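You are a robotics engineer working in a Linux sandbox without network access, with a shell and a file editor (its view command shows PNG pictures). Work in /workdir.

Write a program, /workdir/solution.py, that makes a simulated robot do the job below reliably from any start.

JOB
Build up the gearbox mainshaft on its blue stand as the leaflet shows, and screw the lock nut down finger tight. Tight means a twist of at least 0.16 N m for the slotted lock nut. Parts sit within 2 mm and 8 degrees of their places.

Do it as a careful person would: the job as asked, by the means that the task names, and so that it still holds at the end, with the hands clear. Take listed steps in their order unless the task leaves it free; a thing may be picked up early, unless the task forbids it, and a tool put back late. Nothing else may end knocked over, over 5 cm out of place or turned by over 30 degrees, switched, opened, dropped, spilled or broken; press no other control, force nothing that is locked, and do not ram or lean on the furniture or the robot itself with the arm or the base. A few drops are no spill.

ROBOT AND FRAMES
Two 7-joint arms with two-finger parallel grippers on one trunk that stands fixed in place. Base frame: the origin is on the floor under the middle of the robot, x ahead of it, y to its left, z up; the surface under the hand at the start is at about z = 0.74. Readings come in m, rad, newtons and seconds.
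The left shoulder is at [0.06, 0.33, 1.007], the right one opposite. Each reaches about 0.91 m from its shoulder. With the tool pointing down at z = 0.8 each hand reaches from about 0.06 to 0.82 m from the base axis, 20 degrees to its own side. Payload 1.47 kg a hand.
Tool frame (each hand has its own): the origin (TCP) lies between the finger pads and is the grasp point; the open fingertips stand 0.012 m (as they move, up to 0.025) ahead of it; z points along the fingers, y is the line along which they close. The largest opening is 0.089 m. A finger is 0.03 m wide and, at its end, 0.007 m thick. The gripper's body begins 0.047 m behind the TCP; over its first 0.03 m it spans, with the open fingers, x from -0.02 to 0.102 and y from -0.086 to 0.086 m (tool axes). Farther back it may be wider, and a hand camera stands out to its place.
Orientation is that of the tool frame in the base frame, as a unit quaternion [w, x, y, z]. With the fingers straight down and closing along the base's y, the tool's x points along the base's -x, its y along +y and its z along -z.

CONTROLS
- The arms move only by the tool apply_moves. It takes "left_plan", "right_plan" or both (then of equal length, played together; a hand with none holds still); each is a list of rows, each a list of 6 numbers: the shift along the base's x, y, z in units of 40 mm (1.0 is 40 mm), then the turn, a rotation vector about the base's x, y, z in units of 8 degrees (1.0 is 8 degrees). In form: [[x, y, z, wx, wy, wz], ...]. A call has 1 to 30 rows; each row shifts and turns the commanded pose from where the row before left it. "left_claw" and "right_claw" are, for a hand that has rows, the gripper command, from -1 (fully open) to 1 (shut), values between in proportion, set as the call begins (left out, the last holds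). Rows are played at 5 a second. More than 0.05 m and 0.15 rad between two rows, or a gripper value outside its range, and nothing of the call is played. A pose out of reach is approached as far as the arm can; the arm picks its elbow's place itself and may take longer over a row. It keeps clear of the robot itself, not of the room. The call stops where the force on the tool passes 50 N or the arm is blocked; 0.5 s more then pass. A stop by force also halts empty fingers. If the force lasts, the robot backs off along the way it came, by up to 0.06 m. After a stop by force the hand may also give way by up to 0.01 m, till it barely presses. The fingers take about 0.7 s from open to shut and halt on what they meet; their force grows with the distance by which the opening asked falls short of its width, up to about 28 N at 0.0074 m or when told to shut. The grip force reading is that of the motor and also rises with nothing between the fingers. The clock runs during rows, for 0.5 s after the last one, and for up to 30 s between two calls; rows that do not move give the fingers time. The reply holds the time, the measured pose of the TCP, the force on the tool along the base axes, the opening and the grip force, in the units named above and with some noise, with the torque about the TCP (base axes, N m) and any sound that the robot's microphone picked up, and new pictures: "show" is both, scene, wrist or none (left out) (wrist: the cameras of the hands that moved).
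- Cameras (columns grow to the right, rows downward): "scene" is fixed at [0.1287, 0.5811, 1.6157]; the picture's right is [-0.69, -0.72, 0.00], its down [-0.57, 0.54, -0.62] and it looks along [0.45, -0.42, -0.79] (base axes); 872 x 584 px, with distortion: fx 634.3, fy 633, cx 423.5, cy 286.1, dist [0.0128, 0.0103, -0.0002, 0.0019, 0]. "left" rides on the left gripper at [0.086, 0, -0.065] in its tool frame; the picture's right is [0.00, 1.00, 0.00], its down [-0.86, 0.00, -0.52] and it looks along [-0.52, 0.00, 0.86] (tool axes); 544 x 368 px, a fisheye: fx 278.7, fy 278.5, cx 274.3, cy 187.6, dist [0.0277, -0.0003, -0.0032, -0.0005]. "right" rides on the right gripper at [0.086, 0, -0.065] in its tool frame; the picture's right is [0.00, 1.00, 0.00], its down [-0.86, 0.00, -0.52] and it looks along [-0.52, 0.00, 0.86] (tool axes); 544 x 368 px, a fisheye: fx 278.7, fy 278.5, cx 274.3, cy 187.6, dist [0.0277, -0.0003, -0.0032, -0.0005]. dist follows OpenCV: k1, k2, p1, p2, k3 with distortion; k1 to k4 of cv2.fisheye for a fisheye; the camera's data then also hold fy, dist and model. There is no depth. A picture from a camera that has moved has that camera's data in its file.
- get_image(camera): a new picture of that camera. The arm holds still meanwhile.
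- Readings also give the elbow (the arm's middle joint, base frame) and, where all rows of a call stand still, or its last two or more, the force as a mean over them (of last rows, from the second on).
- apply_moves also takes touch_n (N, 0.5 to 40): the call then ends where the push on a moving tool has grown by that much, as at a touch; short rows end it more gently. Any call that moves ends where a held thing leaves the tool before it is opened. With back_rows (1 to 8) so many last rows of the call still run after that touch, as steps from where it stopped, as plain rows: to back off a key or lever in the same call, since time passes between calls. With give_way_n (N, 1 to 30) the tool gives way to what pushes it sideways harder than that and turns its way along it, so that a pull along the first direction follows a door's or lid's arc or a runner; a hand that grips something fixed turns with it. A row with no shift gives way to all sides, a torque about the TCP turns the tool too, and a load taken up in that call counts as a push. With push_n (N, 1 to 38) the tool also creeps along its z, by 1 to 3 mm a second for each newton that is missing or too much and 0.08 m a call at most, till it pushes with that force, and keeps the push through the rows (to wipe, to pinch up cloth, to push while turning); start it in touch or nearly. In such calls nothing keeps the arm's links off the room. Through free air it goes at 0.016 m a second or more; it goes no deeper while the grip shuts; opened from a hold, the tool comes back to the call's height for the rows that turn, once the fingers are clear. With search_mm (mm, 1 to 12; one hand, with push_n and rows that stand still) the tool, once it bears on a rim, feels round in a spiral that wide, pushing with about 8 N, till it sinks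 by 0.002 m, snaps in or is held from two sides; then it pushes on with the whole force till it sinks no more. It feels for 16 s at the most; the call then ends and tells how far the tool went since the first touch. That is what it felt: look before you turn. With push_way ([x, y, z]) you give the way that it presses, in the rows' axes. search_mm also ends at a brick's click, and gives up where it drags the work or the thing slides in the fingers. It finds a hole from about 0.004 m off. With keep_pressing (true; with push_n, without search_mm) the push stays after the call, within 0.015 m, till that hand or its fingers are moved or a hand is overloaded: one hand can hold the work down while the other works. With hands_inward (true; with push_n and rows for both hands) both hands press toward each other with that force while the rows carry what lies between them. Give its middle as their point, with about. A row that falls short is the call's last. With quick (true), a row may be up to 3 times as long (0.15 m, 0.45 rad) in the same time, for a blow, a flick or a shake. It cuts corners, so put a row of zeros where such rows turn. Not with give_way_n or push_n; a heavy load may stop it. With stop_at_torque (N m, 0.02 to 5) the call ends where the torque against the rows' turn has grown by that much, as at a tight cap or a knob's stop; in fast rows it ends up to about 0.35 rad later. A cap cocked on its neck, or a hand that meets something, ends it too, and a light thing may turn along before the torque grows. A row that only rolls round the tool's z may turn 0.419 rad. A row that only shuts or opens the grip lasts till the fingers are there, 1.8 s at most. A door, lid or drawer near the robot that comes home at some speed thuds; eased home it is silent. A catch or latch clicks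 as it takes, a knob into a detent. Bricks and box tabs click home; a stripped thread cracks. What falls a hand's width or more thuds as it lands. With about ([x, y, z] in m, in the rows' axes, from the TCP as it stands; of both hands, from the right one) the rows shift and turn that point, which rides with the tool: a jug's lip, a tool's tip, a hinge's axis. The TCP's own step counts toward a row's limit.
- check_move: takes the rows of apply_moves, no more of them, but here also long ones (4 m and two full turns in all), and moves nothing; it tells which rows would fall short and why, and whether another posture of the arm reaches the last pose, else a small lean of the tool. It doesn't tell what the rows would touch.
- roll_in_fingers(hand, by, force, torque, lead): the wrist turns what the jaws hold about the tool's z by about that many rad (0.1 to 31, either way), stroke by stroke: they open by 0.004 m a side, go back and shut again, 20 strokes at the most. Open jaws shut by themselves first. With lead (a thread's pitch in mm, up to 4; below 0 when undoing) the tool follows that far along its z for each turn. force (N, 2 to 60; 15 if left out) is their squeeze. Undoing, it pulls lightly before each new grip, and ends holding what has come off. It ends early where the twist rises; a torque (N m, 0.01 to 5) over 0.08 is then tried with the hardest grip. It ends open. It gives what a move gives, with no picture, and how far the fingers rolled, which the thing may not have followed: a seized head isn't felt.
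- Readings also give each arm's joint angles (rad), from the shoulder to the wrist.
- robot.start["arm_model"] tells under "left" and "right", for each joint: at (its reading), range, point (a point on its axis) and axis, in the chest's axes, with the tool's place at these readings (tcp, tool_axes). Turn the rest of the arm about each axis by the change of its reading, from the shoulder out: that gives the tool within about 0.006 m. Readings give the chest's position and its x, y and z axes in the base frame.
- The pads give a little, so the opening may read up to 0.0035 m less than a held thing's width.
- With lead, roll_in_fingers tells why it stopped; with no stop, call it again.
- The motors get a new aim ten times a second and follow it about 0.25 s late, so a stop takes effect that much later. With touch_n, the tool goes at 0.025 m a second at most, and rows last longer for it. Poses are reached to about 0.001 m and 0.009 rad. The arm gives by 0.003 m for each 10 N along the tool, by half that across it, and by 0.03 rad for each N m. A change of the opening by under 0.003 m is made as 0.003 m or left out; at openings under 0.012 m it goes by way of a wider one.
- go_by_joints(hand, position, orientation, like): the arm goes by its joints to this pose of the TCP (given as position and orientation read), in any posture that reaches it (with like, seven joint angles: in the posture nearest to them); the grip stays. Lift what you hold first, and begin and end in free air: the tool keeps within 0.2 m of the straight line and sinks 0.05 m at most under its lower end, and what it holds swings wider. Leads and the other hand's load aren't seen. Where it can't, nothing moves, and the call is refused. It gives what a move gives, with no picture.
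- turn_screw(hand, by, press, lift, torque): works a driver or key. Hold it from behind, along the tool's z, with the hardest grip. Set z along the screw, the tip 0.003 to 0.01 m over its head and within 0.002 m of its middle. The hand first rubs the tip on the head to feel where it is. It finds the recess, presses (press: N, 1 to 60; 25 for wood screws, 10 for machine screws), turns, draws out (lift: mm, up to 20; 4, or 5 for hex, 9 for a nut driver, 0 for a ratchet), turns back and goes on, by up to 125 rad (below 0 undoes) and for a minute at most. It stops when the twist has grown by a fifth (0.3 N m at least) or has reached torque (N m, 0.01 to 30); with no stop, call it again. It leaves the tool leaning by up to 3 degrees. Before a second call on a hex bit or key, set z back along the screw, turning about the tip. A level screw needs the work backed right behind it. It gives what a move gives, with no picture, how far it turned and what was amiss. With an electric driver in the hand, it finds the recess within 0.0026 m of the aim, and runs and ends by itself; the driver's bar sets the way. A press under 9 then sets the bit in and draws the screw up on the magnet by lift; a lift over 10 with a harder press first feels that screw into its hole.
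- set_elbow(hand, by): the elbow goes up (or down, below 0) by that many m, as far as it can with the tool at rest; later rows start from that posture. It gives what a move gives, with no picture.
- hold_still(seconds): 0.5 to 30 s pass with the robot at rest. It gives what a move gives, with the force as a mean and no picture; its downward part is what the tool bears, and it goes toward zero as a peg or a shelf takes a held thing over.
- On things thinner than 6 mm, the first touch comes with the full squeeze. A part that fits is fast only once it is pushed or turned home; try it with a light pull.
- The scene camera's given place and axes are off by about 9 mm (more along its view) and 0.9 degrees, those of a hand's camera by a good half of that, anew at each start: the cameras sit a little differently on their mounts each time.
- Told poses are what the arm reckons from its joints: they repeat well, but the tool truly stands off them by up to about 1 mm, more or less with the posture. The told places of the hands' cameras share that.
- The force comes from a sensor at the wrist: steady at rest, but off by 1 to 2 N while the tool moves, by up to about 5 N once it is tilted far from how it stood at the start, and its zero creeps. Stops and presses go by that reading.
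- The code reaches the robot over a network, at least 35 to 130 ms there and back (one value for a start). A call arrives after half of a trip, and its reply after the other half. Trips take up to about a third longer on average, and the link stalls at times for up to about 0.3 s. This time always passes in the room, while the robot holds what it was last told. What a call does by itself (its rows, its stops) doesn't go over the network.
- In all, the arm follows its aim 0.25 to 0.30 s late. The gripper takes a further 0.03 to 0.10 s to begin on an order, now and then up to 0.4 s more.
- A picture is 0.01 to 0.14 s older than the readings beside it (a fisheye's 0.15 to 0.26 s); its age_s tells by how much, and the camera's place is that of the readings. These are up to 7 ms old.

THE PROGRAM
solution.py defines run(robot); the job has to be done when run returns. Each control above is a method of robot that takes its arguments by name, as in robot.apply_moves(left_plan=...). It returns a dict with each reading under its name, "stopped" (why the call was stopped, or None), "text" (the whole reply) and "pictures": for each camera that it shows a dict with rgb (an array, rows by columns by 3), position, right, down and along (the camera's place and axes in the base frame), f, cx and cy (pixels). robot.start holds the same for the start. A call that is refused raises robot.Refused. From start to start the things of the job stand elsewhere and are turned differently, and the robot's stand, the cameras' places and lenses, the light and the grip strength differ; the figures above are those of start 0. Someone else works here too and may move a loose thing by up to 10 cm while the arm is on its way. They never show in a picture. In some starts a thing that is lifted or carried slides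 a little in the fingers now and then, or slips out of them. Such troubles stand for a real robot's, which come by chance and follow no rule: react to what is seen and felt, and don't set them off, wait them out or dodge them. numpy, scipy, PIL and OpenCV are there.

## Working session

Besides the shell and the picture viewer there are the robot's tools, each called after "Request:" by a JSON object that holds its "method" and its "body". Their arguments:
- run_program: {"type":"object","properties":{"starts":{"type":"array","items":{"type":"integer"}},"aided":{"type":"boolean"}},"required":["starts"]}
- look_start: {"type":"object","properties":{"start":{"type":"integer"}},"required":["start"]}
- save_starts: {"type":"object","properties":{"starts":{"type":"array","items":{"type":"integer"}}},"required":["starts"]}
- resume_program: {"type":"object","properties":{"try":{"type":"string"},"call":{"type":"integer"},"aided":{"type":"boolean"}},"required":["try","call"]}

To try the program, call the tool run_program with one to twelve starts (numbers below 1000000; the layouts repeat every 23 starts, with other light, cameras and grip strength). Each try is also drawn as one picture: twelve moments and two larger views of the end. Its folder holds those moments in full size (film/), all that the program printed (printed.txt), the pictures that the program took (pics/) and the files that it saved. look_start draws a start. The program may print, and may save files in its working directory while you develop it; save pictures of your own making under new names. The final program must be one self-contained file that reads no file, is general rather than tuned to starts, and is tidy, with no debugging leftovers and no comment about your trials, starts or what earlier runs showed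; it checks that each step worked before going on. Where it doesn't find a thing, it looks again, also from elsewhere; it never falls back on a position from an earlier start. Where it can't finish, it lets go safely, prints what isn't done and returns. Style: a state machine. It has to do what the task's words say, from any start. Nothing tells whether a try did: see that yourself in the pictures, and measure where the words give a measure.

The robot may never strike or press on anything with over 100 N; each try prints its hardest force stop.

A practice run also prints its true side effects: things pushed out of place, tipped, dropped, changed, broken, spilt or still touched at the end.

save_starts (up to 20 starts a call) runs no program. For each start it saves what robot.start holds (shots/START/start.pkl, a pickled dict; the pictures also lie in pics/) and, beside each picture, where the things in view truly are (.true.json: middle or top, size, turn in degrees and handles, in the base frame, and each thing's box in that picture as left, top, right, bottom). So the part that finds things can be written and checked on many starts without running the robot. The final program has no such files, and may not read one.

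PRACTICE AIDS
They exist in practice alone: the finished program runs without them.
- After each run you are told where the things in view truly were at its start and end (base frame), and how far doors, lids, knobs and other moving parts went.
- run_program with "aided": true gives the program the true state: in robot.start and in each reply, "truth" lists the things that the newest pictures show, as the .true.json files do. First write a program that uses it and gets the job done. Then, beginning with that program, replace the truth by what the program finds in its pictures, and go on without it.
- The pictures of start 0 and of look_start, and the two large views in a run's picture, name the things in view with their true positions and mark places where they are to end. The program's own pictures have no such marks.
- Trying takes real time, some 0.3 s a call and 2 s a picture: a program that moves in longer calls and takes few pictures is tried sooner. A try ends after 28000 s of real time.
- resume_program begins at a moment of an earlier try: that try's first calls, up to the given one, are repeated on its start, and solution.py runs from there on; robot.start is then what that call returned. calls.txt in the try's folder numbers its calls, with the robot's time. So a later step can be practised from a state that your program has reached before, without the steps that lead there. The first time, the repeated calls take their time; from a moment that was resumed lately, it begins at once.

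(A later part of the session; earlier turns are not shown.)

```bash
cd /workdir; ls; wc -l src/*.py; cat src/a_basics.py src/b_arm.py src/c_room.py
```

```text
__pycache__
build.py
built.py
cache
cal0.py
cam.py
col1.py
core0.py
data.py
dev.py
e1.py
e2.py
e3.py
e4.py
ed.py
ev.py
exp0.py
exp1.py
exp2.py
exp3.py
feat.py
kin0.py
lay.py
lg.sh
lib0.py
mkplan.py
mont.py
o1.txt
o2.txt
pics
plans.json
rl.py
runs
sh.py
shots
solution.py
src
start0
stub.py
t1.py
t10.py
t11.py
t12.py
t13.py
t14.py
t15.py
t16.py
t17.py
t18.py
t19.py
t2.py
t20.py
t21.py
t22.py
t23.py
t24.py
t25.py
t26.py
t27.py
t28.py
t29.py
t3.py
t30.py
t31.py
t32.py
t33.py
t34.py
t35.py
t4.py
t5.py
t6.py
t7.py
t8.py
t9.py
tr.py
v
v1.py
   87 src/a_basics.py
   71 src/b_arm.py
   84 src/c_room.py
  152 src/d_hand.py
  107 src/e_view.py
  277 src/f_fit.py
  134 src/g_chart.py
   96 src/h_grasp.py
  516 src/i_job.py
 1524 total
"""Builds up the gearbox mainshaft on its stand and screws the lock nut down finger tight.

The hand cameras calibrate themselves on a survey of the bench. Every part is a body of revolution
that is fitted to the pictures. The left hand takes each part with leaning fingers, so that the shaft
can pass the palm, threads it on and feels its height. Lengths are in m, angles in rad.
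"""
from dataclasses import dataclass, field
from itertools import cycle, product

import cv2
import numpy as np
from scipy import ndimage
from scipy.optimize import least_squares, linear_sum_assignment
from scipy.spatial.transform import Rotation

MM = 0.001
DEG = np.pi / 180
UP = np.array([0.0, 0.0, 1.0])
BENCH = 0.740
BOARD = BENCH + 0.008
PEG_SEAT = BENCH + 0.018
WIDEST = 0.0888
LENS = np.array([0.086, 0.0, -0.065])
LENS_AXES = np.array([[0.0, -0.8563, -0.5166], [1.0, 0.0, 0.0], [0.0, -0.5166, 0.8563]])


class Trouble(Exception):
    """A step did not come out as meant."""


def rot(vector):
    return Rotation.from_rotvec(vector).as_matrix()


def rotvec(matrix):
    return Rotation.from_matrix(matrix).as_rotvec()


def unit(v):
    return v / (np.linalg.norm(v, axis=-1, keepdims=True) + 1e-12)


def angle_between(a, b):
    return np.arccos(np.clip((unit(a) * unit(b)).sum(-1), -1, 1))


def level(heading):
    return np.array([np.cos(heading), np.sin(heading), 0.0])


def circle(count):
    """So many level unit vectors, evenly spread."""
    return np.array([level(turn) for turn in np.arange(count) * 2 * np.pi / count])


def tilt_to(axis):
    """The shortest rotation that takes the vertical to this axis."""
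    hinge = np.cross(UP, axis)
    hinge = unit(hinge) if np.linalg.norm(hinge) > 1e-9 else level(0)
    return rot(hinge * angle_between(UP, axis))


def aim(heading, lean):
    """Tool axes with the camera on the side of `heading` and the fingers leaning that way."""
    return rot(UP * heading) @ rot([0, -lean, 0]) @ np.diag([1.0, -1.0, -1.0])


def fingertip(width):
    """How far the fingertips stand ahead of the TCP at this opening."""
    wide_open = 0.6448
    now = wide_open - (WIDEST - width) / 0.11
    return 0.012 + 0.055 * (np.sqrt(1 - now ** 2) - np.sqrt(1 - wide_open ** 2))


def maximise(score, spread, rounds=9, count=120):
    """Cross-entropy search round the origin. `score` gets many trials at once and whether to be coarse."""
    random = np.random.default_rng(0)
    mean, cover = np.zeros(len(spread)), np.diag(spread)
    for turn in range(rounds):
        trials = mean + random.standard_normal((count * (1 if turn else 3), len(mean))) @ cover.T
        trials[0] = mean
        scores = score(trials, turn < rounds / 2)
        best = np.argsort(-scores)[:count // 10]
        weights = np.log((len(best) + 1) / np.arange(1, len(best) + 1))
        mean = weights @ trials[best] / weights.sum()
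        cover = np.linalg.cholesky(0.8 * np.cov(trials[best].T) + 0.2 * cover @ cover.T + 1e-14 * np.eye(len(mean)))
    return scores[best[0]], trials[best[0]]
class Arm:
    """Kinematics of one arm, for many postures at once."""

    def __init__(self, start, side):
        model = start["arm_model"][side]
        chest, origin = np.array(start["chest axes"]).T, np.array(start["chest position"])
        self.at, self.limits = np.array(model["at"]), np.array(model["range"])
        self.points = np.array(model["point"]) @ chest.T + origin
        self.axes = unit(np.array(model["axis"]) @ chest.T)
        self.cross = np.array([np.cross(np.eye(3), axis) for axis in self.axes])
        self.tcp = chest @ model["tcp"] + origin
        self.tool = rot(rotvec(chest @ np.array(model["tool_axes"]).T))
        self.low, self.high = self.limits[:, 0] + 0.6, self.limits[:, 1] - 0.6
        self.low[3], self.high[3], self.low[5] = 0.8, 2.7, 0.65

    def forward(self, q):
        """Tool position, tool axes, and a point and the axis of each joint."""
        R, shift = np.tile(np.eye(3), (len(q), 1, 1)), np.zeros((len(q), 3))
        points, axes = [], []
        for point, axis, cross, turn in zip(self.points, self.axes, self.cross, (q - self.at).T[..., None, None]):
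            points.append(R @ point + shift)
            axes.append(R @ axis)
            R = R @ (np.eye(3) + np.sin(turn) * cross + (1 - np.cos(turn)) * (cross @ cross))
            shift = points[-1] - R @ point
        return R @ self.tcp + shift, R @ self.tool, np.stack(points, 1), np.stack(axes, 1)

    def strain(self, q):
        """Grows near joint limits, a straight elbow or a straight wrist."""
        return 4 * ((q - np.clip(q, self.low, self.high)) ** 2).sum(-1) + 0.25 * q[..., 2] ** 2

    def solve(self, p, R, q, steps=26):
        """Least strained postures for these poses, starting from q; also which of them are valid."""
        for step in range(steps):
            tcp, tool, points, axes = self.forward(q)
            error = np.hstack([p - tcp, 0.3 * rotvec(R @ tool.transpose(0, 2, 1))])
            jacobian = np.concatenate([np.cross(axes, tcp[:, None] - points), 0.3 * axes], 2)
            ease = 4 * (np.clip(q, self.low, self.high) - q)
            damping = 4.0 * (ease != 0) + 0.3
            damping[:, 2] += 0.25
            ease[:, 2] -= 0.25 * q[:, 2]
            weight = 10 ** min(2 + 0.4 * step, 5.5)
            normal = weight * jacobian @ jacobian.transpose(0, 2, 1) + damping[..., None] * np.eye(7)
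            pull = weight * jacobian @ error[..., None] + ease[..., None] * (step < steps - 4)
            change = np.linalg.solve(normal, pull)[..., 0]
            q = q + change * np.minimum(1, 0.4 / (abs(change).max(1, keepdims=True) + 1e-9))
        inside = ((q > self.limits[:, 0] + 0.1) & (q < self.limits[:, 1] - 0.1)).all(1)
        return q, inside & (np.linalg.norm(error, axis=1) < 0.5 * MM) & (q[:, 3] > 0.55) & (q[:, 5] > 0.25)

    def postures(self, p, R):
        """The best posture for each pose and its strain, which is infinite where there is none."""
        p, R = np.atleast_2d(p), R.reshape(-1, 3, 3)
        wrist = p - 0.25 * R[:, :, 2] - self.points[0]
        bearing = np.arctan2(wrist[:, 1], wrist[:, 0])
        heading = np.arctan2(R[:, 1, 0] + R[:, 0, 1], R[:, 0, 0] - R[:, 1, 1])
        turn = (heading - bearing + np.pi) % (2 * np.pi) - np.pi
        seeds = np.tile([0, 0.3, 0, 1.8, 0, 0.8, 0], (3, len(p), 1))
        seeds[..., 0] = bearing * self.axes[0, 2]
        seeds[..., 4] = np.array([-1.3, 0, 1.3])[:, None]
        seeds[..., 6] = -turn * self.axes[0, 2] - 0.8 * seeds[..., 4]
        q, valid = self.solve(np.tile(p, (3, 1)), np.tile(R, (3, 1, 1)), seeds.reshape(-1, 7))
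        strain = np.where(valid, self.strain(q), np.inf).reshape(3, -1)
        return q.reshape(3, -1, 7)[strain.argmin(0), np.arange(len(p))], strain.min(0)

    def links(self, q):
        """Balls (x, y, z, radius) that cover the forearm and the wrist."""
        tcp, tool, points, _ = self.forward(q)
        elbow, wrist = points[:, 3], points[:, 5]
        middles = [elbow + share * (wrist - elbow) for share in (0, 0.25, 0.5, 0.75, 1)]
        middles += [tcp - back * tool[:, :, 2] for back in (0.17, 0.21, 0.25)]
        radii = np.broadcast_to(np.array([0.075] * 5 + [0.05] * 3)[:, None], (len(q), 8, 1))
        return np.concatenate([np.stack(middles, 1), radii], 2)
CELL = 0.002
CORNER = np.array([0.21, -0.60])
GRID = CORNER + CELL * np.moveaxis(np.indices((420, 780)), 0, -1)


def look_up(chart, places):
    cells = np.moveaxis((places[..., :2] - CORNER) / CELL, -1, 0)
    return ndimage.map_coordinates(chart, cells, order=1, mode="nearest")


def box_points(xs, ys, zs, spacing):
    ticks = [np.linspace(a, b, int(np.ceil((b - a) / spacing)) + 1) for a, b in (xs, ys, zs)]
    return np.stack(np.meshgrid(*ticks), -1).reshape(-1, 3)


GRIPPER_BODY = np.vstack([
    box_points((-0.020, 0.028), (-0.030, 0.030), (-0.047, -0.047), 0.012),
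    box_points((-0.022, 0.030), (-0.045, 0.045), (-0.095, -0.070), 0.026),
    box_points((-0.037, 0.037), (-0.040, 0.040), (-0.150, -0.120), 0.030),
    box_points((-0.053, -0.030), (-0.016, 0.016), (-0.110, -0.075), 0.018),
    box_points((0.070, 0.102), (-0.014, 0.014), (-0.090, -0.058), 0.016),
    np.linspace([0.035, 0, -0.120], [0.075, 0, -0.085], 4)])


def finger_points(width):
    """Points, in tool axes, that outline each of the two fingers at this opening."""
    finger = np.array([(x, width / 2 + share * min(0.007 + 0.46 * back, 0.036), fingertip(width) - back)
                       for back in (0, 0.005, 0.011, 0.019, 0.028, 0.038, 0.050, 0.064)
                       for x in (-0.015, -0.005, 0.005, 0.015) for share in (0, 1)])
    return finger, finger * [1, -1, 1]


def gripper_points(width):
    return np.vstack([*finger_points(width), GRIPPER_BODY])


def placed(points, p, R):
    """Tool points in the base frame, for each of the poses."""
    return points @ np.swapaxes(R, -1, -2) + p[..., None, :]


@dataclass
class Prism:
    """An obstacle: a rounded rectangle that stands on the bench and reaches up to `top`."""
    middle: tuple
    top: float
    radius: float = 0.0
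    half: tuple = (0.0, 0.0)
    yaw: float = 0.0

    def beside(self, points):
        """Level distance of the points from its sides; below zero within them."""
        dx, dy, c, s = points[..., 0] - self.middle[0], points[..., 1] - self.middle[1], *level(self.yaw)[:2]
        u, v = abs(c * dx + s * dy) - self.half[0], abs(c * dy - s * dx) - self.half[1]
        return np.hypot(np.maximum(u, 0), np.maximum(v, 0)) + np.minimum(np.maximum(u, v), 0) - self.radius


@dataclass
class Room:
    """Obstacles: prisms, and a chart of the distance from whatever is tall. The leaflet, at `leaflet_y`, leans back."""
    prisms: list
    tall: np.ndarray = None
    leaflet_y: float = 0.0

    def clearance(self, points, within=0.06):
        """Distance of each point from the nearest obstacle; below zero inside one, `within` at most."""
        flat = points.reshape(-1, 3)
        gap = np.full(len(flat), within)
        for prism in self.prisms:
            near = np.flatnonzero(flat[:, 2] < prism.top + within)
            near = near[abs(flat[near, 1] - prism.middle[1]) < np.hypot(*prism.half) + prism.radius + within]
            side, above = prism.beside(flat[near]), flat[near, 2] - prism.top
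            distance = np.hypot(np.maximum(side, 0), np.maximum(above, 0)) + np.minimum(np.maximum(side, above), 0)
            gap[near] = np.minimum(gap[near], distance)
        if self.tall is not None:
            above = flat[:, 2] - np.where(flat[:, 1] > 0.58, 2.0, BENCH + 0.28)
            back = np.clip(0.3 * (flat[:, 2] - BENCH), 0, 0.04) * (abs(flat[:, 1] - self.leaflet_y) < 0.15)
            gap = np.minimum(gap, np.maximum(look_up(self.tall, flat) + back, above))
        return gap.reshape(points.shape[:-1])


TRUNK = Prism((0, 0), 1.4, radius=0.17)
UNEXPLORED = Room([Prism((0.6, 0.1), 0.92, half=(0.4, 0.9)), Prism((1.05, 0.1), 1.03, half=(0.2, 0.9)),
                   Prism((0.5, 0.9), 2.0, half=(1.0, 0.28))])
```

```bash
cd /workdir; cat src/d_hand.py src/e_view.py src/f_fit.py
```

```text
RESTS = {"left": (np.array([0.36, 0.40, 1.10]), aim(0, 0)),
         "right": (np.array([0.25, -0.48, 1.12]), aim(-60 * DEG, 0))}


class Hand:
    """One arm with its gripper and camera. `held` is the part in its fingers, in tool axes."""

    def __init__(self, robot, side):
        self.robot, self.side = robot, side
        self.arm = Arm(robot.start, side)
        self.neighbour = Prism(RESTS["right" if side == "left" else "left"][0], 1.5, radius=0.12)
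        self.mount = None
        self.held = None
        self.read(robot.start)

    def read(self, reply):
        def reading(name):
            return np.array(reply[f"{self.side}_{name}"], float)

        self.p, self.q, self.width = reading("position"), reading("joint angles"), float(reading("width"))
        self.R = Rotation.from_quat(np.roll(reading("orientation"), -1)).as_matrix()
        self.stopped, self.rolled = reply["stopped"], abs(reply.get("fingers rolled", 0.0))
        self.fell_short = any("out of reach" in key for key in reply)

    def call(self, control, **arguments):
        try:
            self.read(getattr(self.robot, control)(**arguments))
        except self.robot.Refused as refusal:
            raise Trouble(f"{control} was refused: {refusal}") from None
        if self.held and self.width < self.held.gripped - 8 * MM:
            name, self.held = self.held.kind.name, None
            raise Trouble(f"the {name} slipped out of the fingers")

    def play(self, rows, **options):
        self.call("apply_moves", **{f"{self.side}_plan": np.array(rows).tolist()}, **options)

    def look(self):
        self.call("hold_still", seconds=0.5)
        picture = self.robot.get_image(camera=self.side)["pictures"][self.side]
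        return View(picture, np.zeros(6) if self.mount is None else self.mount, self.width)

    def grip(self, width):
        self.held = None
        self.play([[0.0] * 6], **{f"{self.side}_claw": float(np.clip(1 - 2 * width / WIDEST, -1, 1))})

    def jump(self, q, p, R):
        self.call("go_by_joints", hand=self.side, position=p.tolist(), like=q.tolist(),
                  orientation=np.roll(Rotation.from_matrix(R).as_quat(), 1).tolist())
        if self.stopped:
            raise Trouble(f"stopped on the way: {self.stopped}")

    def slide(self, p, R=None, step=0.03, touch=None):
        """Moves straight to a pose. With `touch` (N), a contact that is met twice in one place ends the move."""
        R = self.R if R is None else R
        for repeat in range(4):
            start, shift, turn = self.p, p - self.p, rotvec(R @ self.R.T)
            count = int(min(29, max(np.linalg.norm(shift) / step, np.linalg.norm(turn) / (4 * DEG)))) + 1
            row = [*(shift / count / 0.04), *(turn / count / (8 * DEG))]
            self.play([row] * count, **({"touch_n": touch} if touch else {}))
            if self.fell_short:
                self.jump(self.q, self.p, self.R)
                raise Trouble("a move went out of reach")
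            if self.stopped and not touch and "left the tool" not in self.stopped:
                raise Trouble(f"a move was stopped: {self.stopped}")
            if np.linalg.norm(p - self.p) < 2.5 * MM or repeat and np.linalg.norm(self.p - start) < MM:
                break

    def settle(self, p, R):
        """Goes to a pose in free air and takes out most of what is left of the error."""
        self.slide(p, R, step=0.015)
        for _ in range(3):
            turn = rotvec(R @ self.R.T)
            if np.linalg.norm((p - self.p) * [1, 1, 0.5]) < 0.6 * MM and np.linalg.norm(turn) < 0.6 * DEG:
                break
            self.slide(self.p + 0.7 * (p - self.p), rot(0.7 * turn) @ self.R)

    def outline(self, width=None):
        """Points, in tool axes, that outline the gripper and what it holds."""
        return np.vstack([gripper_points(width or self.width), *([self.held.outline()] if self.held else [])])

    def arm_gaps(self, q, room):
        balls = self.arm.links(q)
        return (np.minimum(room.clearance(balls[..., :3], 0.14), self.neighbour.beside(balls)) - balls[..., 3]).min(1)

    def gaps(self, q, room):
        """The least distance of arm, gripper and load from the obstacles, for each posture."""
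        points = placed(self.outline(), *self.arm.forward(q)[:2])
        return np.min([room.clearance(points).min(1), TRUNK.beside(points).min(1), points[..., 2].min(1) - BENCH,
                       self.arm_gaps(q, room)], 0)

    def raised(self, q):
        """The posture itself and postures higher up, each with its cost."""
        p, R = self.arm.forward(q[None])[:2]
        inward = -unit((p[0] - self.arm.points[0]) * [1, 1, 0])
        shifts = np.array([rise * (UP + pull * inward) for pull in (0, 0.7) for rise in (0.03, 0.06, 0.1, 0.15, 0.22)])
        higher, valid = self.arm.solve(p + shifts, np.repeat(R, len(shifts), 0), np.tile(q, (len(shifts), 1)))
        return [(0.0, q)] + list(zip(np.linalg.norm(shifts[valid], axis=1), higher[valid]))

    def route(self, goal, room):
        """Postures that lead to the goal clear of the obstacles, as low as may be."""
        margin = min(0.02, min(self.gaps(np.array([self.q, goal]), room)) - 4 * MM)

        def clear(a, b):
            return self.gaps(np.linspace(a, b, 3 + int(abs(a - b).max() / 0.06)), room).min() >= margin

        if clear(self.q, goal):
            return [goal]
        ups = [(cost, q) for cost, q in self.raised(self.q) if clear(self.q, q)]
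        downs = [(cost, q) for cost, q in self.raised(goal) if clear(q, goal)]
        for _, up, down in sorted(((a + b, up, down) for a, up in ups for b, down in downs), key=lambda way: way[0]):
            if clear(up, down):
                return [up, down, goal]
        middles, strain = self.arm.postures(np.tile(self.arm.points[0] * [1, 0.4, 0] + [0.42, 0, 1.08], (5, 1)),
                                            np.array([aim(heading * DEG, 0) for heading in (0, 50, -50, 100, -100)]))
        for middle in middles[np.isfinite(strain)]:
            up = next((q for _, q in ups if clear(q, middle)), None)
            down = next((q for _, q in downs if clear(middle, q)), None)
            if up is not None and down is not None:
                return [up, middle, down, goal]
        raise Trouble("there is no free way for the arm")

    def travel(self, p, R, room):
        """Goes to a pose through free air; with a part in the fingers, in short and gentle stages."""
        goal, strain = self.arm.postures(p, R)
        if not np.isfinite(strain[0]):
            raise Trouble("a pose is out of reach")
        for corner in self.route(goal[0], room):
            if abs(corner - self.q).max() < 0.01:
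                continue
            way = self.arm.forward(np.linspace(self.q, corner, 9))[0]
            length = np.linalg.norm(np.diff(way, axis=0), axis=1).sum() + 0.12 * abs(corner - self.q).max()
            stages = np.linspace(self.q, corner, 2 + int(length / (0.16 if self.held else 0.7)))[1:]
            for stage in zip(stages, *self.arm.forward(stages)[:2]):
                self.jump(*stage)

    def view_from(self, target, ways, distance, room):
        """Takes a picture of the target from the handiest of these directions, if any will do."""
        axes = np.array([aim(heading, lean) for heading in np.arange(0, 360, 20) * DEG
                         for lean in np.arange(-10, 61, 10) * DEG])
        sight = -np.einsum("wi,rij->wrj", ways, axes)
        pitch = np.arctan2(-sight[..., 0], sight[..., 2])
        way, turn = np.nonzero((abs(pitch - 19 * DEG) < 8 * DEG) & (abs(sight[..., 1]) < 0.55))
        if not len(way):
            return None
        p = target + distance * ways[way] - axes[turn] @ LENS
        q, strain = self.arm.postures(p, axes[turn])
        cost = strain + abs(q - self.q).max(1)
        for best in np.argsort(cost)[:np.isfinite(cost).sum()]:
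            if self.gaps(q[best][None], room)[0] > 0.025:
                self.travel(p[best], axes[turn[best]], room)
                return self.look()
        return None
def to_tones(rgb):
    """Brightness, blueness and greenness, all on a log scale."""
    red, green, blue = np.log(rgb + np.float32(12)).transpose(2, 0, 1)
    return np.dstack([(red + green + blue) / 3, blue - red, green - (red + blue) / 2])


class View:
    """One picture of a hand camera. `mount` corrects the told place (3) and axes (3) of the camera."""

    def __init__(self, picture, mount, width):
        self.rgb = np.ascontiguousarray(picture["rgb"])
        self.told_p = np.array(picture["position"], float)
        self.told_R = rot(rotvec(np.array([picture["right"], picture["down"], picture["along"]]).T))
        self.focal = np.array([picture["f"], picture["fy"]])
        self.middle = np.array([picture["cx"], picture["cy"]])
        self.bend = np.array([*picture["dist"][3::-1], 1.0])
        self.width = width
        tones = to_tones(self.rgb[::4, ::4]).reshape(-1, 3)
        self.wood = np.median(tones[tones[:, 1] < np.percentile(tones[:, 1], 12) + 0.17], 0)
        self.remount(mount)

    def remount(self, mount):
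        self.p, self.R = self.told_p + self.told_R @ mount[:3], self.told_R @ rot(mount[3:])
        rows, columns = np.indices(self.rgb.shape[:2])
        free = (np.hypot(columns - self.middle[0], rows - self.middle[1]) < 1.06 * self.focal[0]).astype(np.uint8)
        for finger in finger_points(self.width):
            outline = self.pixel((finger - LENS) @ LENS_AXES @ self.told_R.T + self.told_p)
            cv2.fillConvexPoly(free, cv2.convexHull(outline.astype(np.int32)), 0)
        self.free = cv2.erode(free, np.ones((7, 7), np.uint8), borderValue=0)

    def tones(self, points):
        """Tones at a grid of points, less those of the wooden bench, and whether the picture shows the points."""
        pixels = self.pixel(points).astype(np.float32)
        return np.dstack([to_tones(cv2.remap(self.rgb, pixels, None, cv2.INTER_CUBIC)) - self.wood,
                          cv2.remap(self.free, pixels, None, cv2.INTER_NEAREST)])

    def shows(self, place, radius=0.02):
        return self.tones(place + radius * circle(6)[None])[..., 3].all()

    def pixel(self, points):
        local = (points - self.p) @ self.R
        aside = np.hypot(local[..., 0], local[..., 1]) + 1e-12
        angle = np.arctan2(aside, local[..., 2])
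        bent = angle * np.polyval(self.bend, angle ** 2)
        return local[..., :2] * (bent / aside)[..., None] * self.focal + self.middle

    def ray(self, pixels):
        """Directions, in camera axes, in which these pixels look."""
        flat = (pixels - self.middle) / self.focal
        angle = bent = np.linalg.norm(flat, axis=-1, keepdims=True)
        for _ in range(8):
            angle = bent / np.polyval(self.bend, angle ** 2)
        return np.concatenate([unit(flat) * np.sin(angle), np.cos(angle)], -1)

    def keypoints(self):
        """Rays to the keypoints, and their looks. They are sought strip by strip, which needs little memory."""
        grey = cv2.resize(cv2.cvtColor(self.rgb, cv2.COLOR_RGB2GRAY), None, fx=2, fy=2, interpolation=cv2.INTER_CUBIC)
        free = cv2.resize(self.free, None, fx=2, fy=2)
        finder = cv2.SIFT_create(700, contrastThreshold=0.01, enable_precise_upscale=True)
        pixels, looks = [], []
        for left in range(0, grey.shape[1], 224):
            strip = np.s_[:, max(left - 48, 0):left + 272]
            columns = np.arange(grey.shape[1])[strip[1]]
            points, found = finder.detectAndCompute(grey[strip], free[strip] * (columns // 224 == left // 224))
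            pixels += [(point.pt[0] + columns[0], point.pt[1]) for point in points]
            looks += list(found) if points else []
        return self.ray(np.array(pixels) / 2 - 0.25), np.sqrt(looks / np.sum(looks, 1, keepdims=True))


def nearest(views, place):
    """The views that show a place, the closest first."""
    return sorted((view for view in views if view.shows(place)), key=lambda view: np.linalg.norm(view.p - place))


def calibrate(views):
    """The mount that makes rays to the same keypoint meet."""
    features = [view.keypoints() for view in views]
    matches = []
    for i in range(len(views)):
        for j in range(i + 1, len(views)):
            likeness = features[i][1] @ features[j][1].T
            rows, best = np.arange(len(likeness)), likeness.argmax(1)
            second, first = np.sqrt(np.maximum(1 - np.partition(likeness, -2, 1)[:, -2:], 0)).T
            good = (first < 0.8 * second) & (likeness.argmax(0)[best] == rows)
            matches += [(i, j, *features[i][0][k], *features[j][0][best[k]]) for k in rows[good]]
    matches = np.array(matches)
    one, other = matches[:, :2].astype(int).T

    def meet(mount):
        R = np.array([view.told_R @ rot(mount[3:]) for view in views])
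        p = np.array([view.told_p + view.told_R @ mount[:3] for view in views])
        a, b = np.einsum("nij,nj->ni", R[one], matches[:, 2:5]), np.einsum("nij,nj->ni", R[other], matches[:, 5:])
        base, normal = p[other] - p[one], np.cross(a, b)
        sine = np.linalg.norm(normal, axis=1)
        s, t = ((np.cross(base, ray) * normal).sum(1) / sine ** 2 for ray in (b, a))
        miss = (base * normal).sum(1) / sine / np.hypot(s, t) * views[0].focal[0]
        return miss, p[one] + a * s[:, None], (np.minimum(s, t) > 0.1) & (sine > 0.1)

    mount = np.zeros(6)
    for gate, scale in ((25, 4), (6, 1), (2, 0.4), (1.2, 0.3)):
        miss, places, ahead = meet(mount)
        use = ahead & (abs(miss) < gate) & (abs(places[:, 2] - BENCH - 0.14) < 0.18) & (places[:, 0] < 1.1)
        if use.sum() < 60:
            raise Trouble("too few keypoints to calibrate the camera")
        mount = least_squares(lambda x: meet(x)[0][use], mount, loss="cauchy", f_scale=scale,
                              x_scale=[MM] * 3 + [0.003] * 3).x
    return mount
RUN = 4


@dataclass(eq=False)
class Kind:
    """A body of revolution. Sizes are given in mm and kept in m."""
    name: str
    diameter: float
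    bore: float
    height: float
    rims: tuple             # radii of the circles on the top face; the first two enclose a plain ring
    colour: tuple           # of that ring, as in View.tones
    skirts: tuple = ()      # radius and depth of lower circles that show on the near side
    teeth: float = 0.0      # how deep they are
    belt: tuple = None      # from and up to which height it has its full diameter
    splines: int = 0

    def __post_init__(self):
        self.reversible = self.belt is None
        self.belt = MM * np.array(self.belt or (0, self.height))
        self.diameter, self.bore, self.height = MM * self.diameter, MM * self.bore, MM * self.height
        self.rims, self.skirts = MM * np.array(self.rims), MM * np.array(self.skirts).reshape(-1, 2)
        self.thin, self.tube = self.height < 8 * MM, self.height > 0.7 * self.diameter
        self.edges, self.tangents, self.lengths = self.outline()
        toothed = np.hypot(*self.edges[:2]) > self.diameter / 2 - self.teeth * MM
        self.blur = np.float32(MM * (0.8 + 0.35 * self.teeth * toothed))

    def outline(self):
        """Short runs of edge points, for an eye on the side of +x and the top face at z = 0."""
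        runs = []
        arcs = [(r, 0.8 * MM, 8, np.pi) for r in self.rims] + [(r, depth, 4, 1.35) for r, depth in self.skirts]
        for radius, depth, count, half in arcs:
            turn = (np.arange(count * RUN) + 0.5) / (count * RUN) * 2 * half - half
            ring = np.stack([np.cos(turn), np.sin(turn), 0 * turn], 1)
            runs += [(points * radius - UP * depth, np.cross(UP, points), 2 * half * radius / count)
                     for points in ring.reshape(count, RUN, 3)]
        for side in (-1, 1) if len(self.skirts) == 1 else ():
            radius, depth = self.skirts[0]
            runs.append((np.linspace([0, side * radius, -0.1 * depth], [0, side * radius, -0.9 * depth], RUN),
                         np.tile(UP, (RUN, 1)), depth))
        edges, tangents, lengths = (np.array(column, np.float32) for column in zip(*runs))
        return edges.reshape(-1, 3).T, tangents.reshape(-1, 3).T, lengths


BRIGHT, GREY, BLACK = (0.1, 0.48, -0.06), (-0.25, 0.53, -0.07), (-0.7, 0.53, -0.07)
BRONZE, BRASS, RED = (0.0, -0.44, 0.03), (0.2, -0.15, 0.14), (-0.2, -0.28, -0.38)
THRUST_WASHER = Kind("bronze thrust washer", 48, 26, 3, (12.9, 23.8), BRONZE)
LARGE_NEEDLES = Kind("large needle bearing", 32, 25.5, 26, (12.8, 15.8), BRIGHT, [(15.6, 25.5)])
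LARGE_GEAR = Kind("large gear", 65, 32, 26, (16, 20.9), BRIGHT, [(26, 6), (31, 9), (31.5, 25)], 4, belt=(0, 17))
SYNCHRO_RING = Kind("brass synchro ring", 52, 43, 6, (20.7, 25.2), BRASS, teeth=2)
HUB = Kind("splined hub", 50, 25, 16, (12, 24), BLACK, [(24.3, 15.5)], 2, splines=6)
SLEEVE = Kind("grooved sleeve", 60, 52, 21, (26.1, 29.7), BRIGHT, [(29.7, 21)], splines=18)
SMALL_NEEDLES = Kind("small needle bearing", 28, 21.5, 24, (10.5, 13.7), RED, [(13.6, 24)])
MEDIUM_GEAR = Kind("medium gear", 59, 28, 24, (13.9, 27.7), GREY, [(28.5, 15)], 4, belt=(8, 24))
SPACER = Kind("black spacer", 34, 22, 15, (11, 16.8), BLACK, [(16.7, 15)])
SMALL_GEAR = Kind("small gear", 47, 21, 18, (9.8, 21.7), GREY, [(22.7, 17)], 4, splines=6)
BALL_BEARING = Kind("ball bearing", 40, 17, 12, (12, 16.8, 8.5, 19.7), BLACK)
STEEL_WASHER = Kind("steel washer", 32, 17, 2.5, (8.2, 15.8), BRIGHT)
LOCK_NUT = Kind("slotted lock nut", 32, 16, 12, (8.3, 15.6), BLACK, [(15.5, 12)])
SHAFT_TIP = Kind("shaft tip", 13.5, 12, 18, (2, 6.4), BRIGHT, [(7.5, 17)])

# Only the two gears with a cone differ when they are upside down.
UPSIDE_DOWN = {
    LARGE_GEAR: Kind("large gear", 65, 32, 26, (16, 30.7), GREY, [(31.5, 16)], 4, belt=(9, 26)),
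    MEDIUM_GEAR: Kind("medium gear", 59, 28, 24, (14, 20.9), BRIGHT, [(26, 6), (28, 9), (28.5, 23)], 4, belt=(0, 16))}

# The leaflet's order, with the height of each seat over the bench.
STEPS = [(THRUST_WASHER, 0.044), (LARGE_NEEDLES, 0.047), (LARGE_GEAR, 0.047), (SYNCHRO_RING, 0.067), (HUB, 0.073),
         (SLEEVE, 0.0706), (SYNCHRO_RING, 0.089), (SMALL_NEEDLES, 0.089), (MEDIUM_GEAR, 0.089), (SPACER, 0.113),
         (SMALL_GEAR, 0.128), (BALL_BEARING, 0.146), (STEEL_WASHER, 0.158), (LOCK_NUT, 0.1605)]


def lowest(kind, middles, axes):
    """Height of the lowest point of a part."""
    upright = abs(axes[..., 2])
    aslant = np.sqrt(np.maximum(1 - upright ** 2, 0))
    rim = (kind.height / 2 - kind.belt[0]) * upright + kind.diameter / 2 * aslant
    return middles[..., 2] - np.maximum(rim, kind.height / 2 * upright + (kind.diameter / 2 - kind.belt[0]) * aslant)


def resting(kind, middles, axes):
    """Favours poses in which a part rests on the bench, on a board or, if it is thin, on a peg."""
    low = lowest(kind, middles, axes)
    return -((low - np.clip(low, BENCH - MM, PEG_SEAT if kind.thin else BOARD)) / 0.012) ** 2


@dataclass(eq=False)
class Part:
    kind: Kind
    middle: np.ndarray
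    axis: np.ndarray
    score: float = 0.0

    @property
    def foot(self):
        return self.middle - self.axis * self.kind.height / 2

    @property
    def tilt(self):
        return angle_between(self.axis, UP)

    @property
    def lying(self):
        return 60 * DEG < self.tilt < 120 * DEG

    @property
    def low(self):
        return lowest(self.kind, self.middle, self.axis)

    @property
    def lies_flat(self):
        """Whether it is too thin and too low for the fingertips to pass below it."""
        return self.kind.thin and self.low < BOARD + 4 * MM

    @property
    def gripped(self):
        """The width between the pads, of a part that is given in tool axes."""
        return self.kind.height if abs(self.axis[1]) > 0.7 else self.kind.diameter

    def repeats(self, other):
        return self.kind.name == other.kind.name and np.linalg.norm((self.middle - other.middle)[:2]) < 0.012

    def moved(self, p, R):
        return Part(self.kind, p + R @ self.middle, R @ self.axis, self.score)

    def laid_on(self, ground):
        return self.moved(UP * (ground - self.low), np.eye(3))

    def outline(self):
        ring = circle(12) @ tilt_to(self.axis).T * self.kind.diameter / 2
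        return np.vstack([self.foot + ring, self.foot, 2 * self.middle - self.foot + ring])

    def prism(self):
        radius = np.hypot(self.kind.diameter, self.kind.height * min(1, 2.5 * np.sin(self.tilt))) / 2
        return Prism(self.middle, 2 * self.middle[2] - self.low, radius)


def apart(a, b, half):
    """How much two tones differ: from 0 to 1, and 0.5 at a distance of `half`."""
    distance = np.sqrt(((a - b) ** 2) @ np.float32([1, 1.7, 3.8, 0]))
    return distance / (distance + np.float32(half))


class Crops:
    """Small undistorted pictures of one place, cut from several views, to fit parts to."""
    SIZE, SPAN = 192, 0.11

    def __init__(self, views, place):
        self.eyes, self.scale = np.array([view.p for view in views]), self.SIZE / self.SPAN
        ticks = (np.arange(self.SIZE) - self.SIZE / 2) / self.scale
        lenses, tiles = [], []
        for view in views:
            along = unit(place - view.p)
            right = unit(np.cross(view.R[:, 1], along))
            down = np.cross(along, right)
            tiles.append(view.tones(place + ticks[None, :, None] * right + ticks[:, None, None] * down))
            zoom = np.linalg.norm(place - view.p) * self.scale
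            lenses.append([zoom * right + self.SIZE / 2 * along, zoom * down + self.SIZE / 2 * along, along])
        self.lenses, self.sharp = np.array(lenses), np.vstack(tiles)
        self.soft = np.vstack([cv2.GaussianBlur(tile, (0, 0), 0.9 * MM * self.scale) for tile in tiles])

    def sample(self, pixels, soft):
        """Mean tones of each run of pixels, which are indexed by pose, view, coordinate and point."""
        poses, views = pixels.shape[:2]
        columns = pixels[:, :, 0].reshape(poses * views, -1)
        rows = np.clip(pixels[:, :, 1], 0, self.SIZE - 1) + self.SIZE * np.arange(views, dtype=np.float32)[:, None]
        tones = cv2.remap(self.soft if soft else self.sharp, columns, rows.reshape(columns.shape), cv2.INTER_LINEAR)
        runs = cv2.resize(tones, (tones.shape[1] // RUN, len(tones)), interpolation=cv2.INTER_AREA)
        return runs.reshape(poses, views, -1, 4)

    def edges(self, kind, middles, axes, soft=False):
        """Tones outside and inside each run of edge points, whether the run shows, and the tones of the face."""
        to_eye = self.eyes - middles[:, None]
        up = axes[:, None] * np.sign((to_eye * axes[:, None]).sum(-1, keepdims=True))
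        aside = unit(np.cross(up, to_eye))
        frame = (self.lenses @ np.stack([np.cross(aside, up), aside, up], -1)).astype(np.float32)
        origin = (self.lenses @ (up * kind.height / 2 - to_eye)[..., None]).astype(np.float32)
        points, tangents = frame @ kind.edges + origin, frame @ kind.tangents
        pixels = points[:, :, :2] / points[:, :, 2:]
        tangents = tangents[:, :, :2] - pixels * tangents[:, :, 2:]
        normals = np.stack([-tangents[:, :, 1], tangents[:, :, 0]], 2)
        normals *= (kind.blur + np.float32(0.6 * MM * soft)) * np.float32(self.scale) / np.sqrt(
            normals[:, :, :1] ** 2 + normals[:, :, 1:] ** 2 + np.float32(1e-6))
        outer, inner = self.sample(pixels + normals, soft), self.sample(pixels - normals, soft)
        face = self.sample((pixels[..., :8 * RUN] + pixels[..., 8 * RUN:16 * RUN]) / 2, soft)
        weight = (face[..., 3:] > 0.95) + np.float32(1e-4)
        face = (face * weight).sum(2, keepdims=True) / weight.sum(2, keepdims=True)
        return outer, inner, np.minimum(outer[..., 3], inner[..., 3]) > 0.95, face

    def match(self, kind, middles, axes, soft):
        """How well the outline of this kind lies on edges in the pictures, at each pose."""
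        outer, inner, shown, face = self.edges(kind, middles, axes, soft)
        evidence = apart(outer, inner, 0.4) - np.float32(0.25)
        plain = apart(outer[:, :, :16], face, 0.4) - apart(inner[:, :, :16], face, 0.4)
        evidence[..., :16] += plain * np.repeat(np.float32([-0.6, 0.6]), 8)
        strange = (((face[:, :, 0, :3] - kind.colour) / [0.5, 0.14, 0.06]) ** 2).sum(-1)
        return ((evidence * shown) @ kind.lengths / kind.lengths.sum() - 0.25 * strange / (strange + 8)).mean(1)

    def ribs(self, part):
        """How plainly the wall of a part shows stripes along its axis, as the rollers of a needle bearing do."""
        aside = unit(np.cross(part.axis, self.eyes - part.middle))[:, None, None]
        turn, along = np.meshgrid(np.linspace(-0.85, 0.85, 28), np.linspace(-0.34, 0.34, 4 * RUN), indexing="ij")
        wall = np.cos(turn)[..., None] * np.cross(aside, part.axis) + np.sin(turn)[..., None] * aside
        points = part.middle + wall * part.kind.diameter / 2 + along[..., None] * part.kind.height * part.axis
        pixels = self.lenses @ (points.reshape(len(aside), -1, 3) - self.eyes[:, None]).transpose(0, 2, 1)
        shade = self.sample(np.float32(pixels[None, :, :2] / pixels[None, :, 2:]), False)[..., 0].reshape(-1, 28, 4)
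        stripes = shade[:, 4:] + shade[:, :-4] - 2 * shade[:, 2:-2]
        even, uneven = stripes.mean(2).std(1), stripes.std(2).mean(1)
        return np.mean(even / (even + uneven + 0.1))

    def judge(self, part):
        """How surely the part is of its kind: whole rims, a plain face of the right colour, walls below it."""
        kind, count = part.kind, 8 * len(part.kind.rims)
        outer, inner, shown, face = (tones[0] for tones in self.edges(kind, part.middle[None], part.axis[None]))
        contrast = np.where(shown, apart(outer, inner, 0.15), 0.4)
        rims = np.sort(contrast[:, :count].reshape(len(shown), -1, 8))[..., :3].mean()
        walls = contrast[:, count:].mean() - 0.6 if len(kind.skirts) else 0
        rough = np.where(shown[:, :16], apart(np.hstack([outer[:, :8], inner[:, 8:16]]), face, 0.15), 0.5).mean()
        strange = (((np.median(face[:, 0, :3], 0) - kind.colour) / [0.4, 0.12, 0.05]) ** 2).sum()
        rollers = 1.3 * (self.ribs(part) - 0.3) if part.lying and kind.tube else 0
        return rims - 1.5 * max(0.3 - rims, 0) - rough + 0.6 * walls - 0.16 * np.log1p(strange) + rollers

    def fit(self, part, shift, tilt, prior=None, rounds=9):
        """The best pose near that of the part, about as far off as `shift` and `tilt`."""
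        across = tilt_to(part.axis)[:, :2].T

        def poses(trials):
            axes = unit(part.axis + trials[..., 3:] @ across)
            return part.middle + trials[..., :3] + (part.axis - axes) * part.kind.height / 2, axes

        def score(trials, soft):
            return self.match(part.kind, *poses(trials), soft) + (prior(part.kind, *poses(trials)) if prior else 0)

        value, best = maximise(score, [*np.broadcast_to(shift, 3), tilt, tilt], rounds)
        return Part(part.kind, *poses(best), value)

    def best_pose(self, kind, place, fallen):
        """The best fit for a part of this kind that stands, leans or, if it is a tube or has fallen, lies here."""
        guesses = [(BENCH + 0.005 + kind.height / 2, UP, 0.004, 0.17)]
        if kind.thin:
            guesses += [(PEG_SEAT + kind.height / 2, UP, (0.007, 0.007, 0.001), 0.01)]
        elif kind.tube or fallen:
            guesses += [(BENCH + 0.003 + kind.diameter / 2, axis, 0.004, 0.2) for axis in circle(8)[:4]]
        return max((self.fit(Part(kind, np.array([*place[:2], z]), axis), shift, tilt, resting)
                    for z, axis, shift, tilt in guesses), key=lambda part: part.score)

    def search(self, kind, place, fallen):
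        """The best fit near the place. The edge of its cone tells which way up a gear is."""
        found = self.best_pose(kind, place, fallen)
        if kind.reversible:
            return found
        coned, flat = sorted((found, self.best_pose(UPSIDE_DOWN[kind], place, fallen)), key=lambda p: p.kind.rims[1])
        best = max(coned, flat, key=lambda part: part.score)
        outer, inner, shown, _ = self.edges(coned.kind, best.middle[None], best.axis[None])
        return coned if np.median(np.where(shown, apart(outer, inner, 0.15), 0.3)[..., 8:16]) > 0.3 else flat


def centred(view, part, reach):
    """The part, shifted in its own plane to where the edges of its top face are the most concentric."""
    kind, cell = part.kind, 0.25 * MM
    across, half = tilt_to(part.axis)[:, :2].T, int((kind.diameter / 2 + 4 * reach) / cell)
    cells = np.moveaxis(np.indices((2 * half + 1, 2 * half + 1)), 0, -1) - half
    face = view.tones(part.middle + part.axis * kind.height / 2 + cell * cells @ across)
    dx, dy = np.gradient(cv2.GaussianBlur(face[..., :3] * np.float32([1, 1.3, 2]), (0, 0), 1.2), axis=(0, 1))
    slopes = np.dstack([(dx * dx).sum(2), 2 * (dx * dy).sum(2), (dy * dy).sum(2), face[..., 3]])
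    c, s = np.float32(circle(96)[:, :2]).T
    radii = np.arange(kind.bore / 2 - MM, kind.diameter / 2 + 1.2 * MM, cell)[:, None]

    def score(trials, _):
        x, y = (np.float32(half + (trials[:, k, None, None] + radii * way) / cell).reshape(-1, len(way))
                for k, way in enumerate((c, s)))
        xx, xy, yy, shown = np.moveaxis(cv2.remap(slopes, y, x, cv2.INTER_LINEAR), -1, 0)
        edge = np.sqrt(np.maximum(xx * c * c + xy * c * s + yy * s * s, 0))
        rings = (edge / (edge + 0.05) * shown).sum(1) / (shown.sum(1) + 8)
        return (rings.reshape(len(trials), -1) ** 3).mean(1)

    return part.moved(maximise(score, [reach, reach], 7, 60)[1] @ across, np.eye(3))
```

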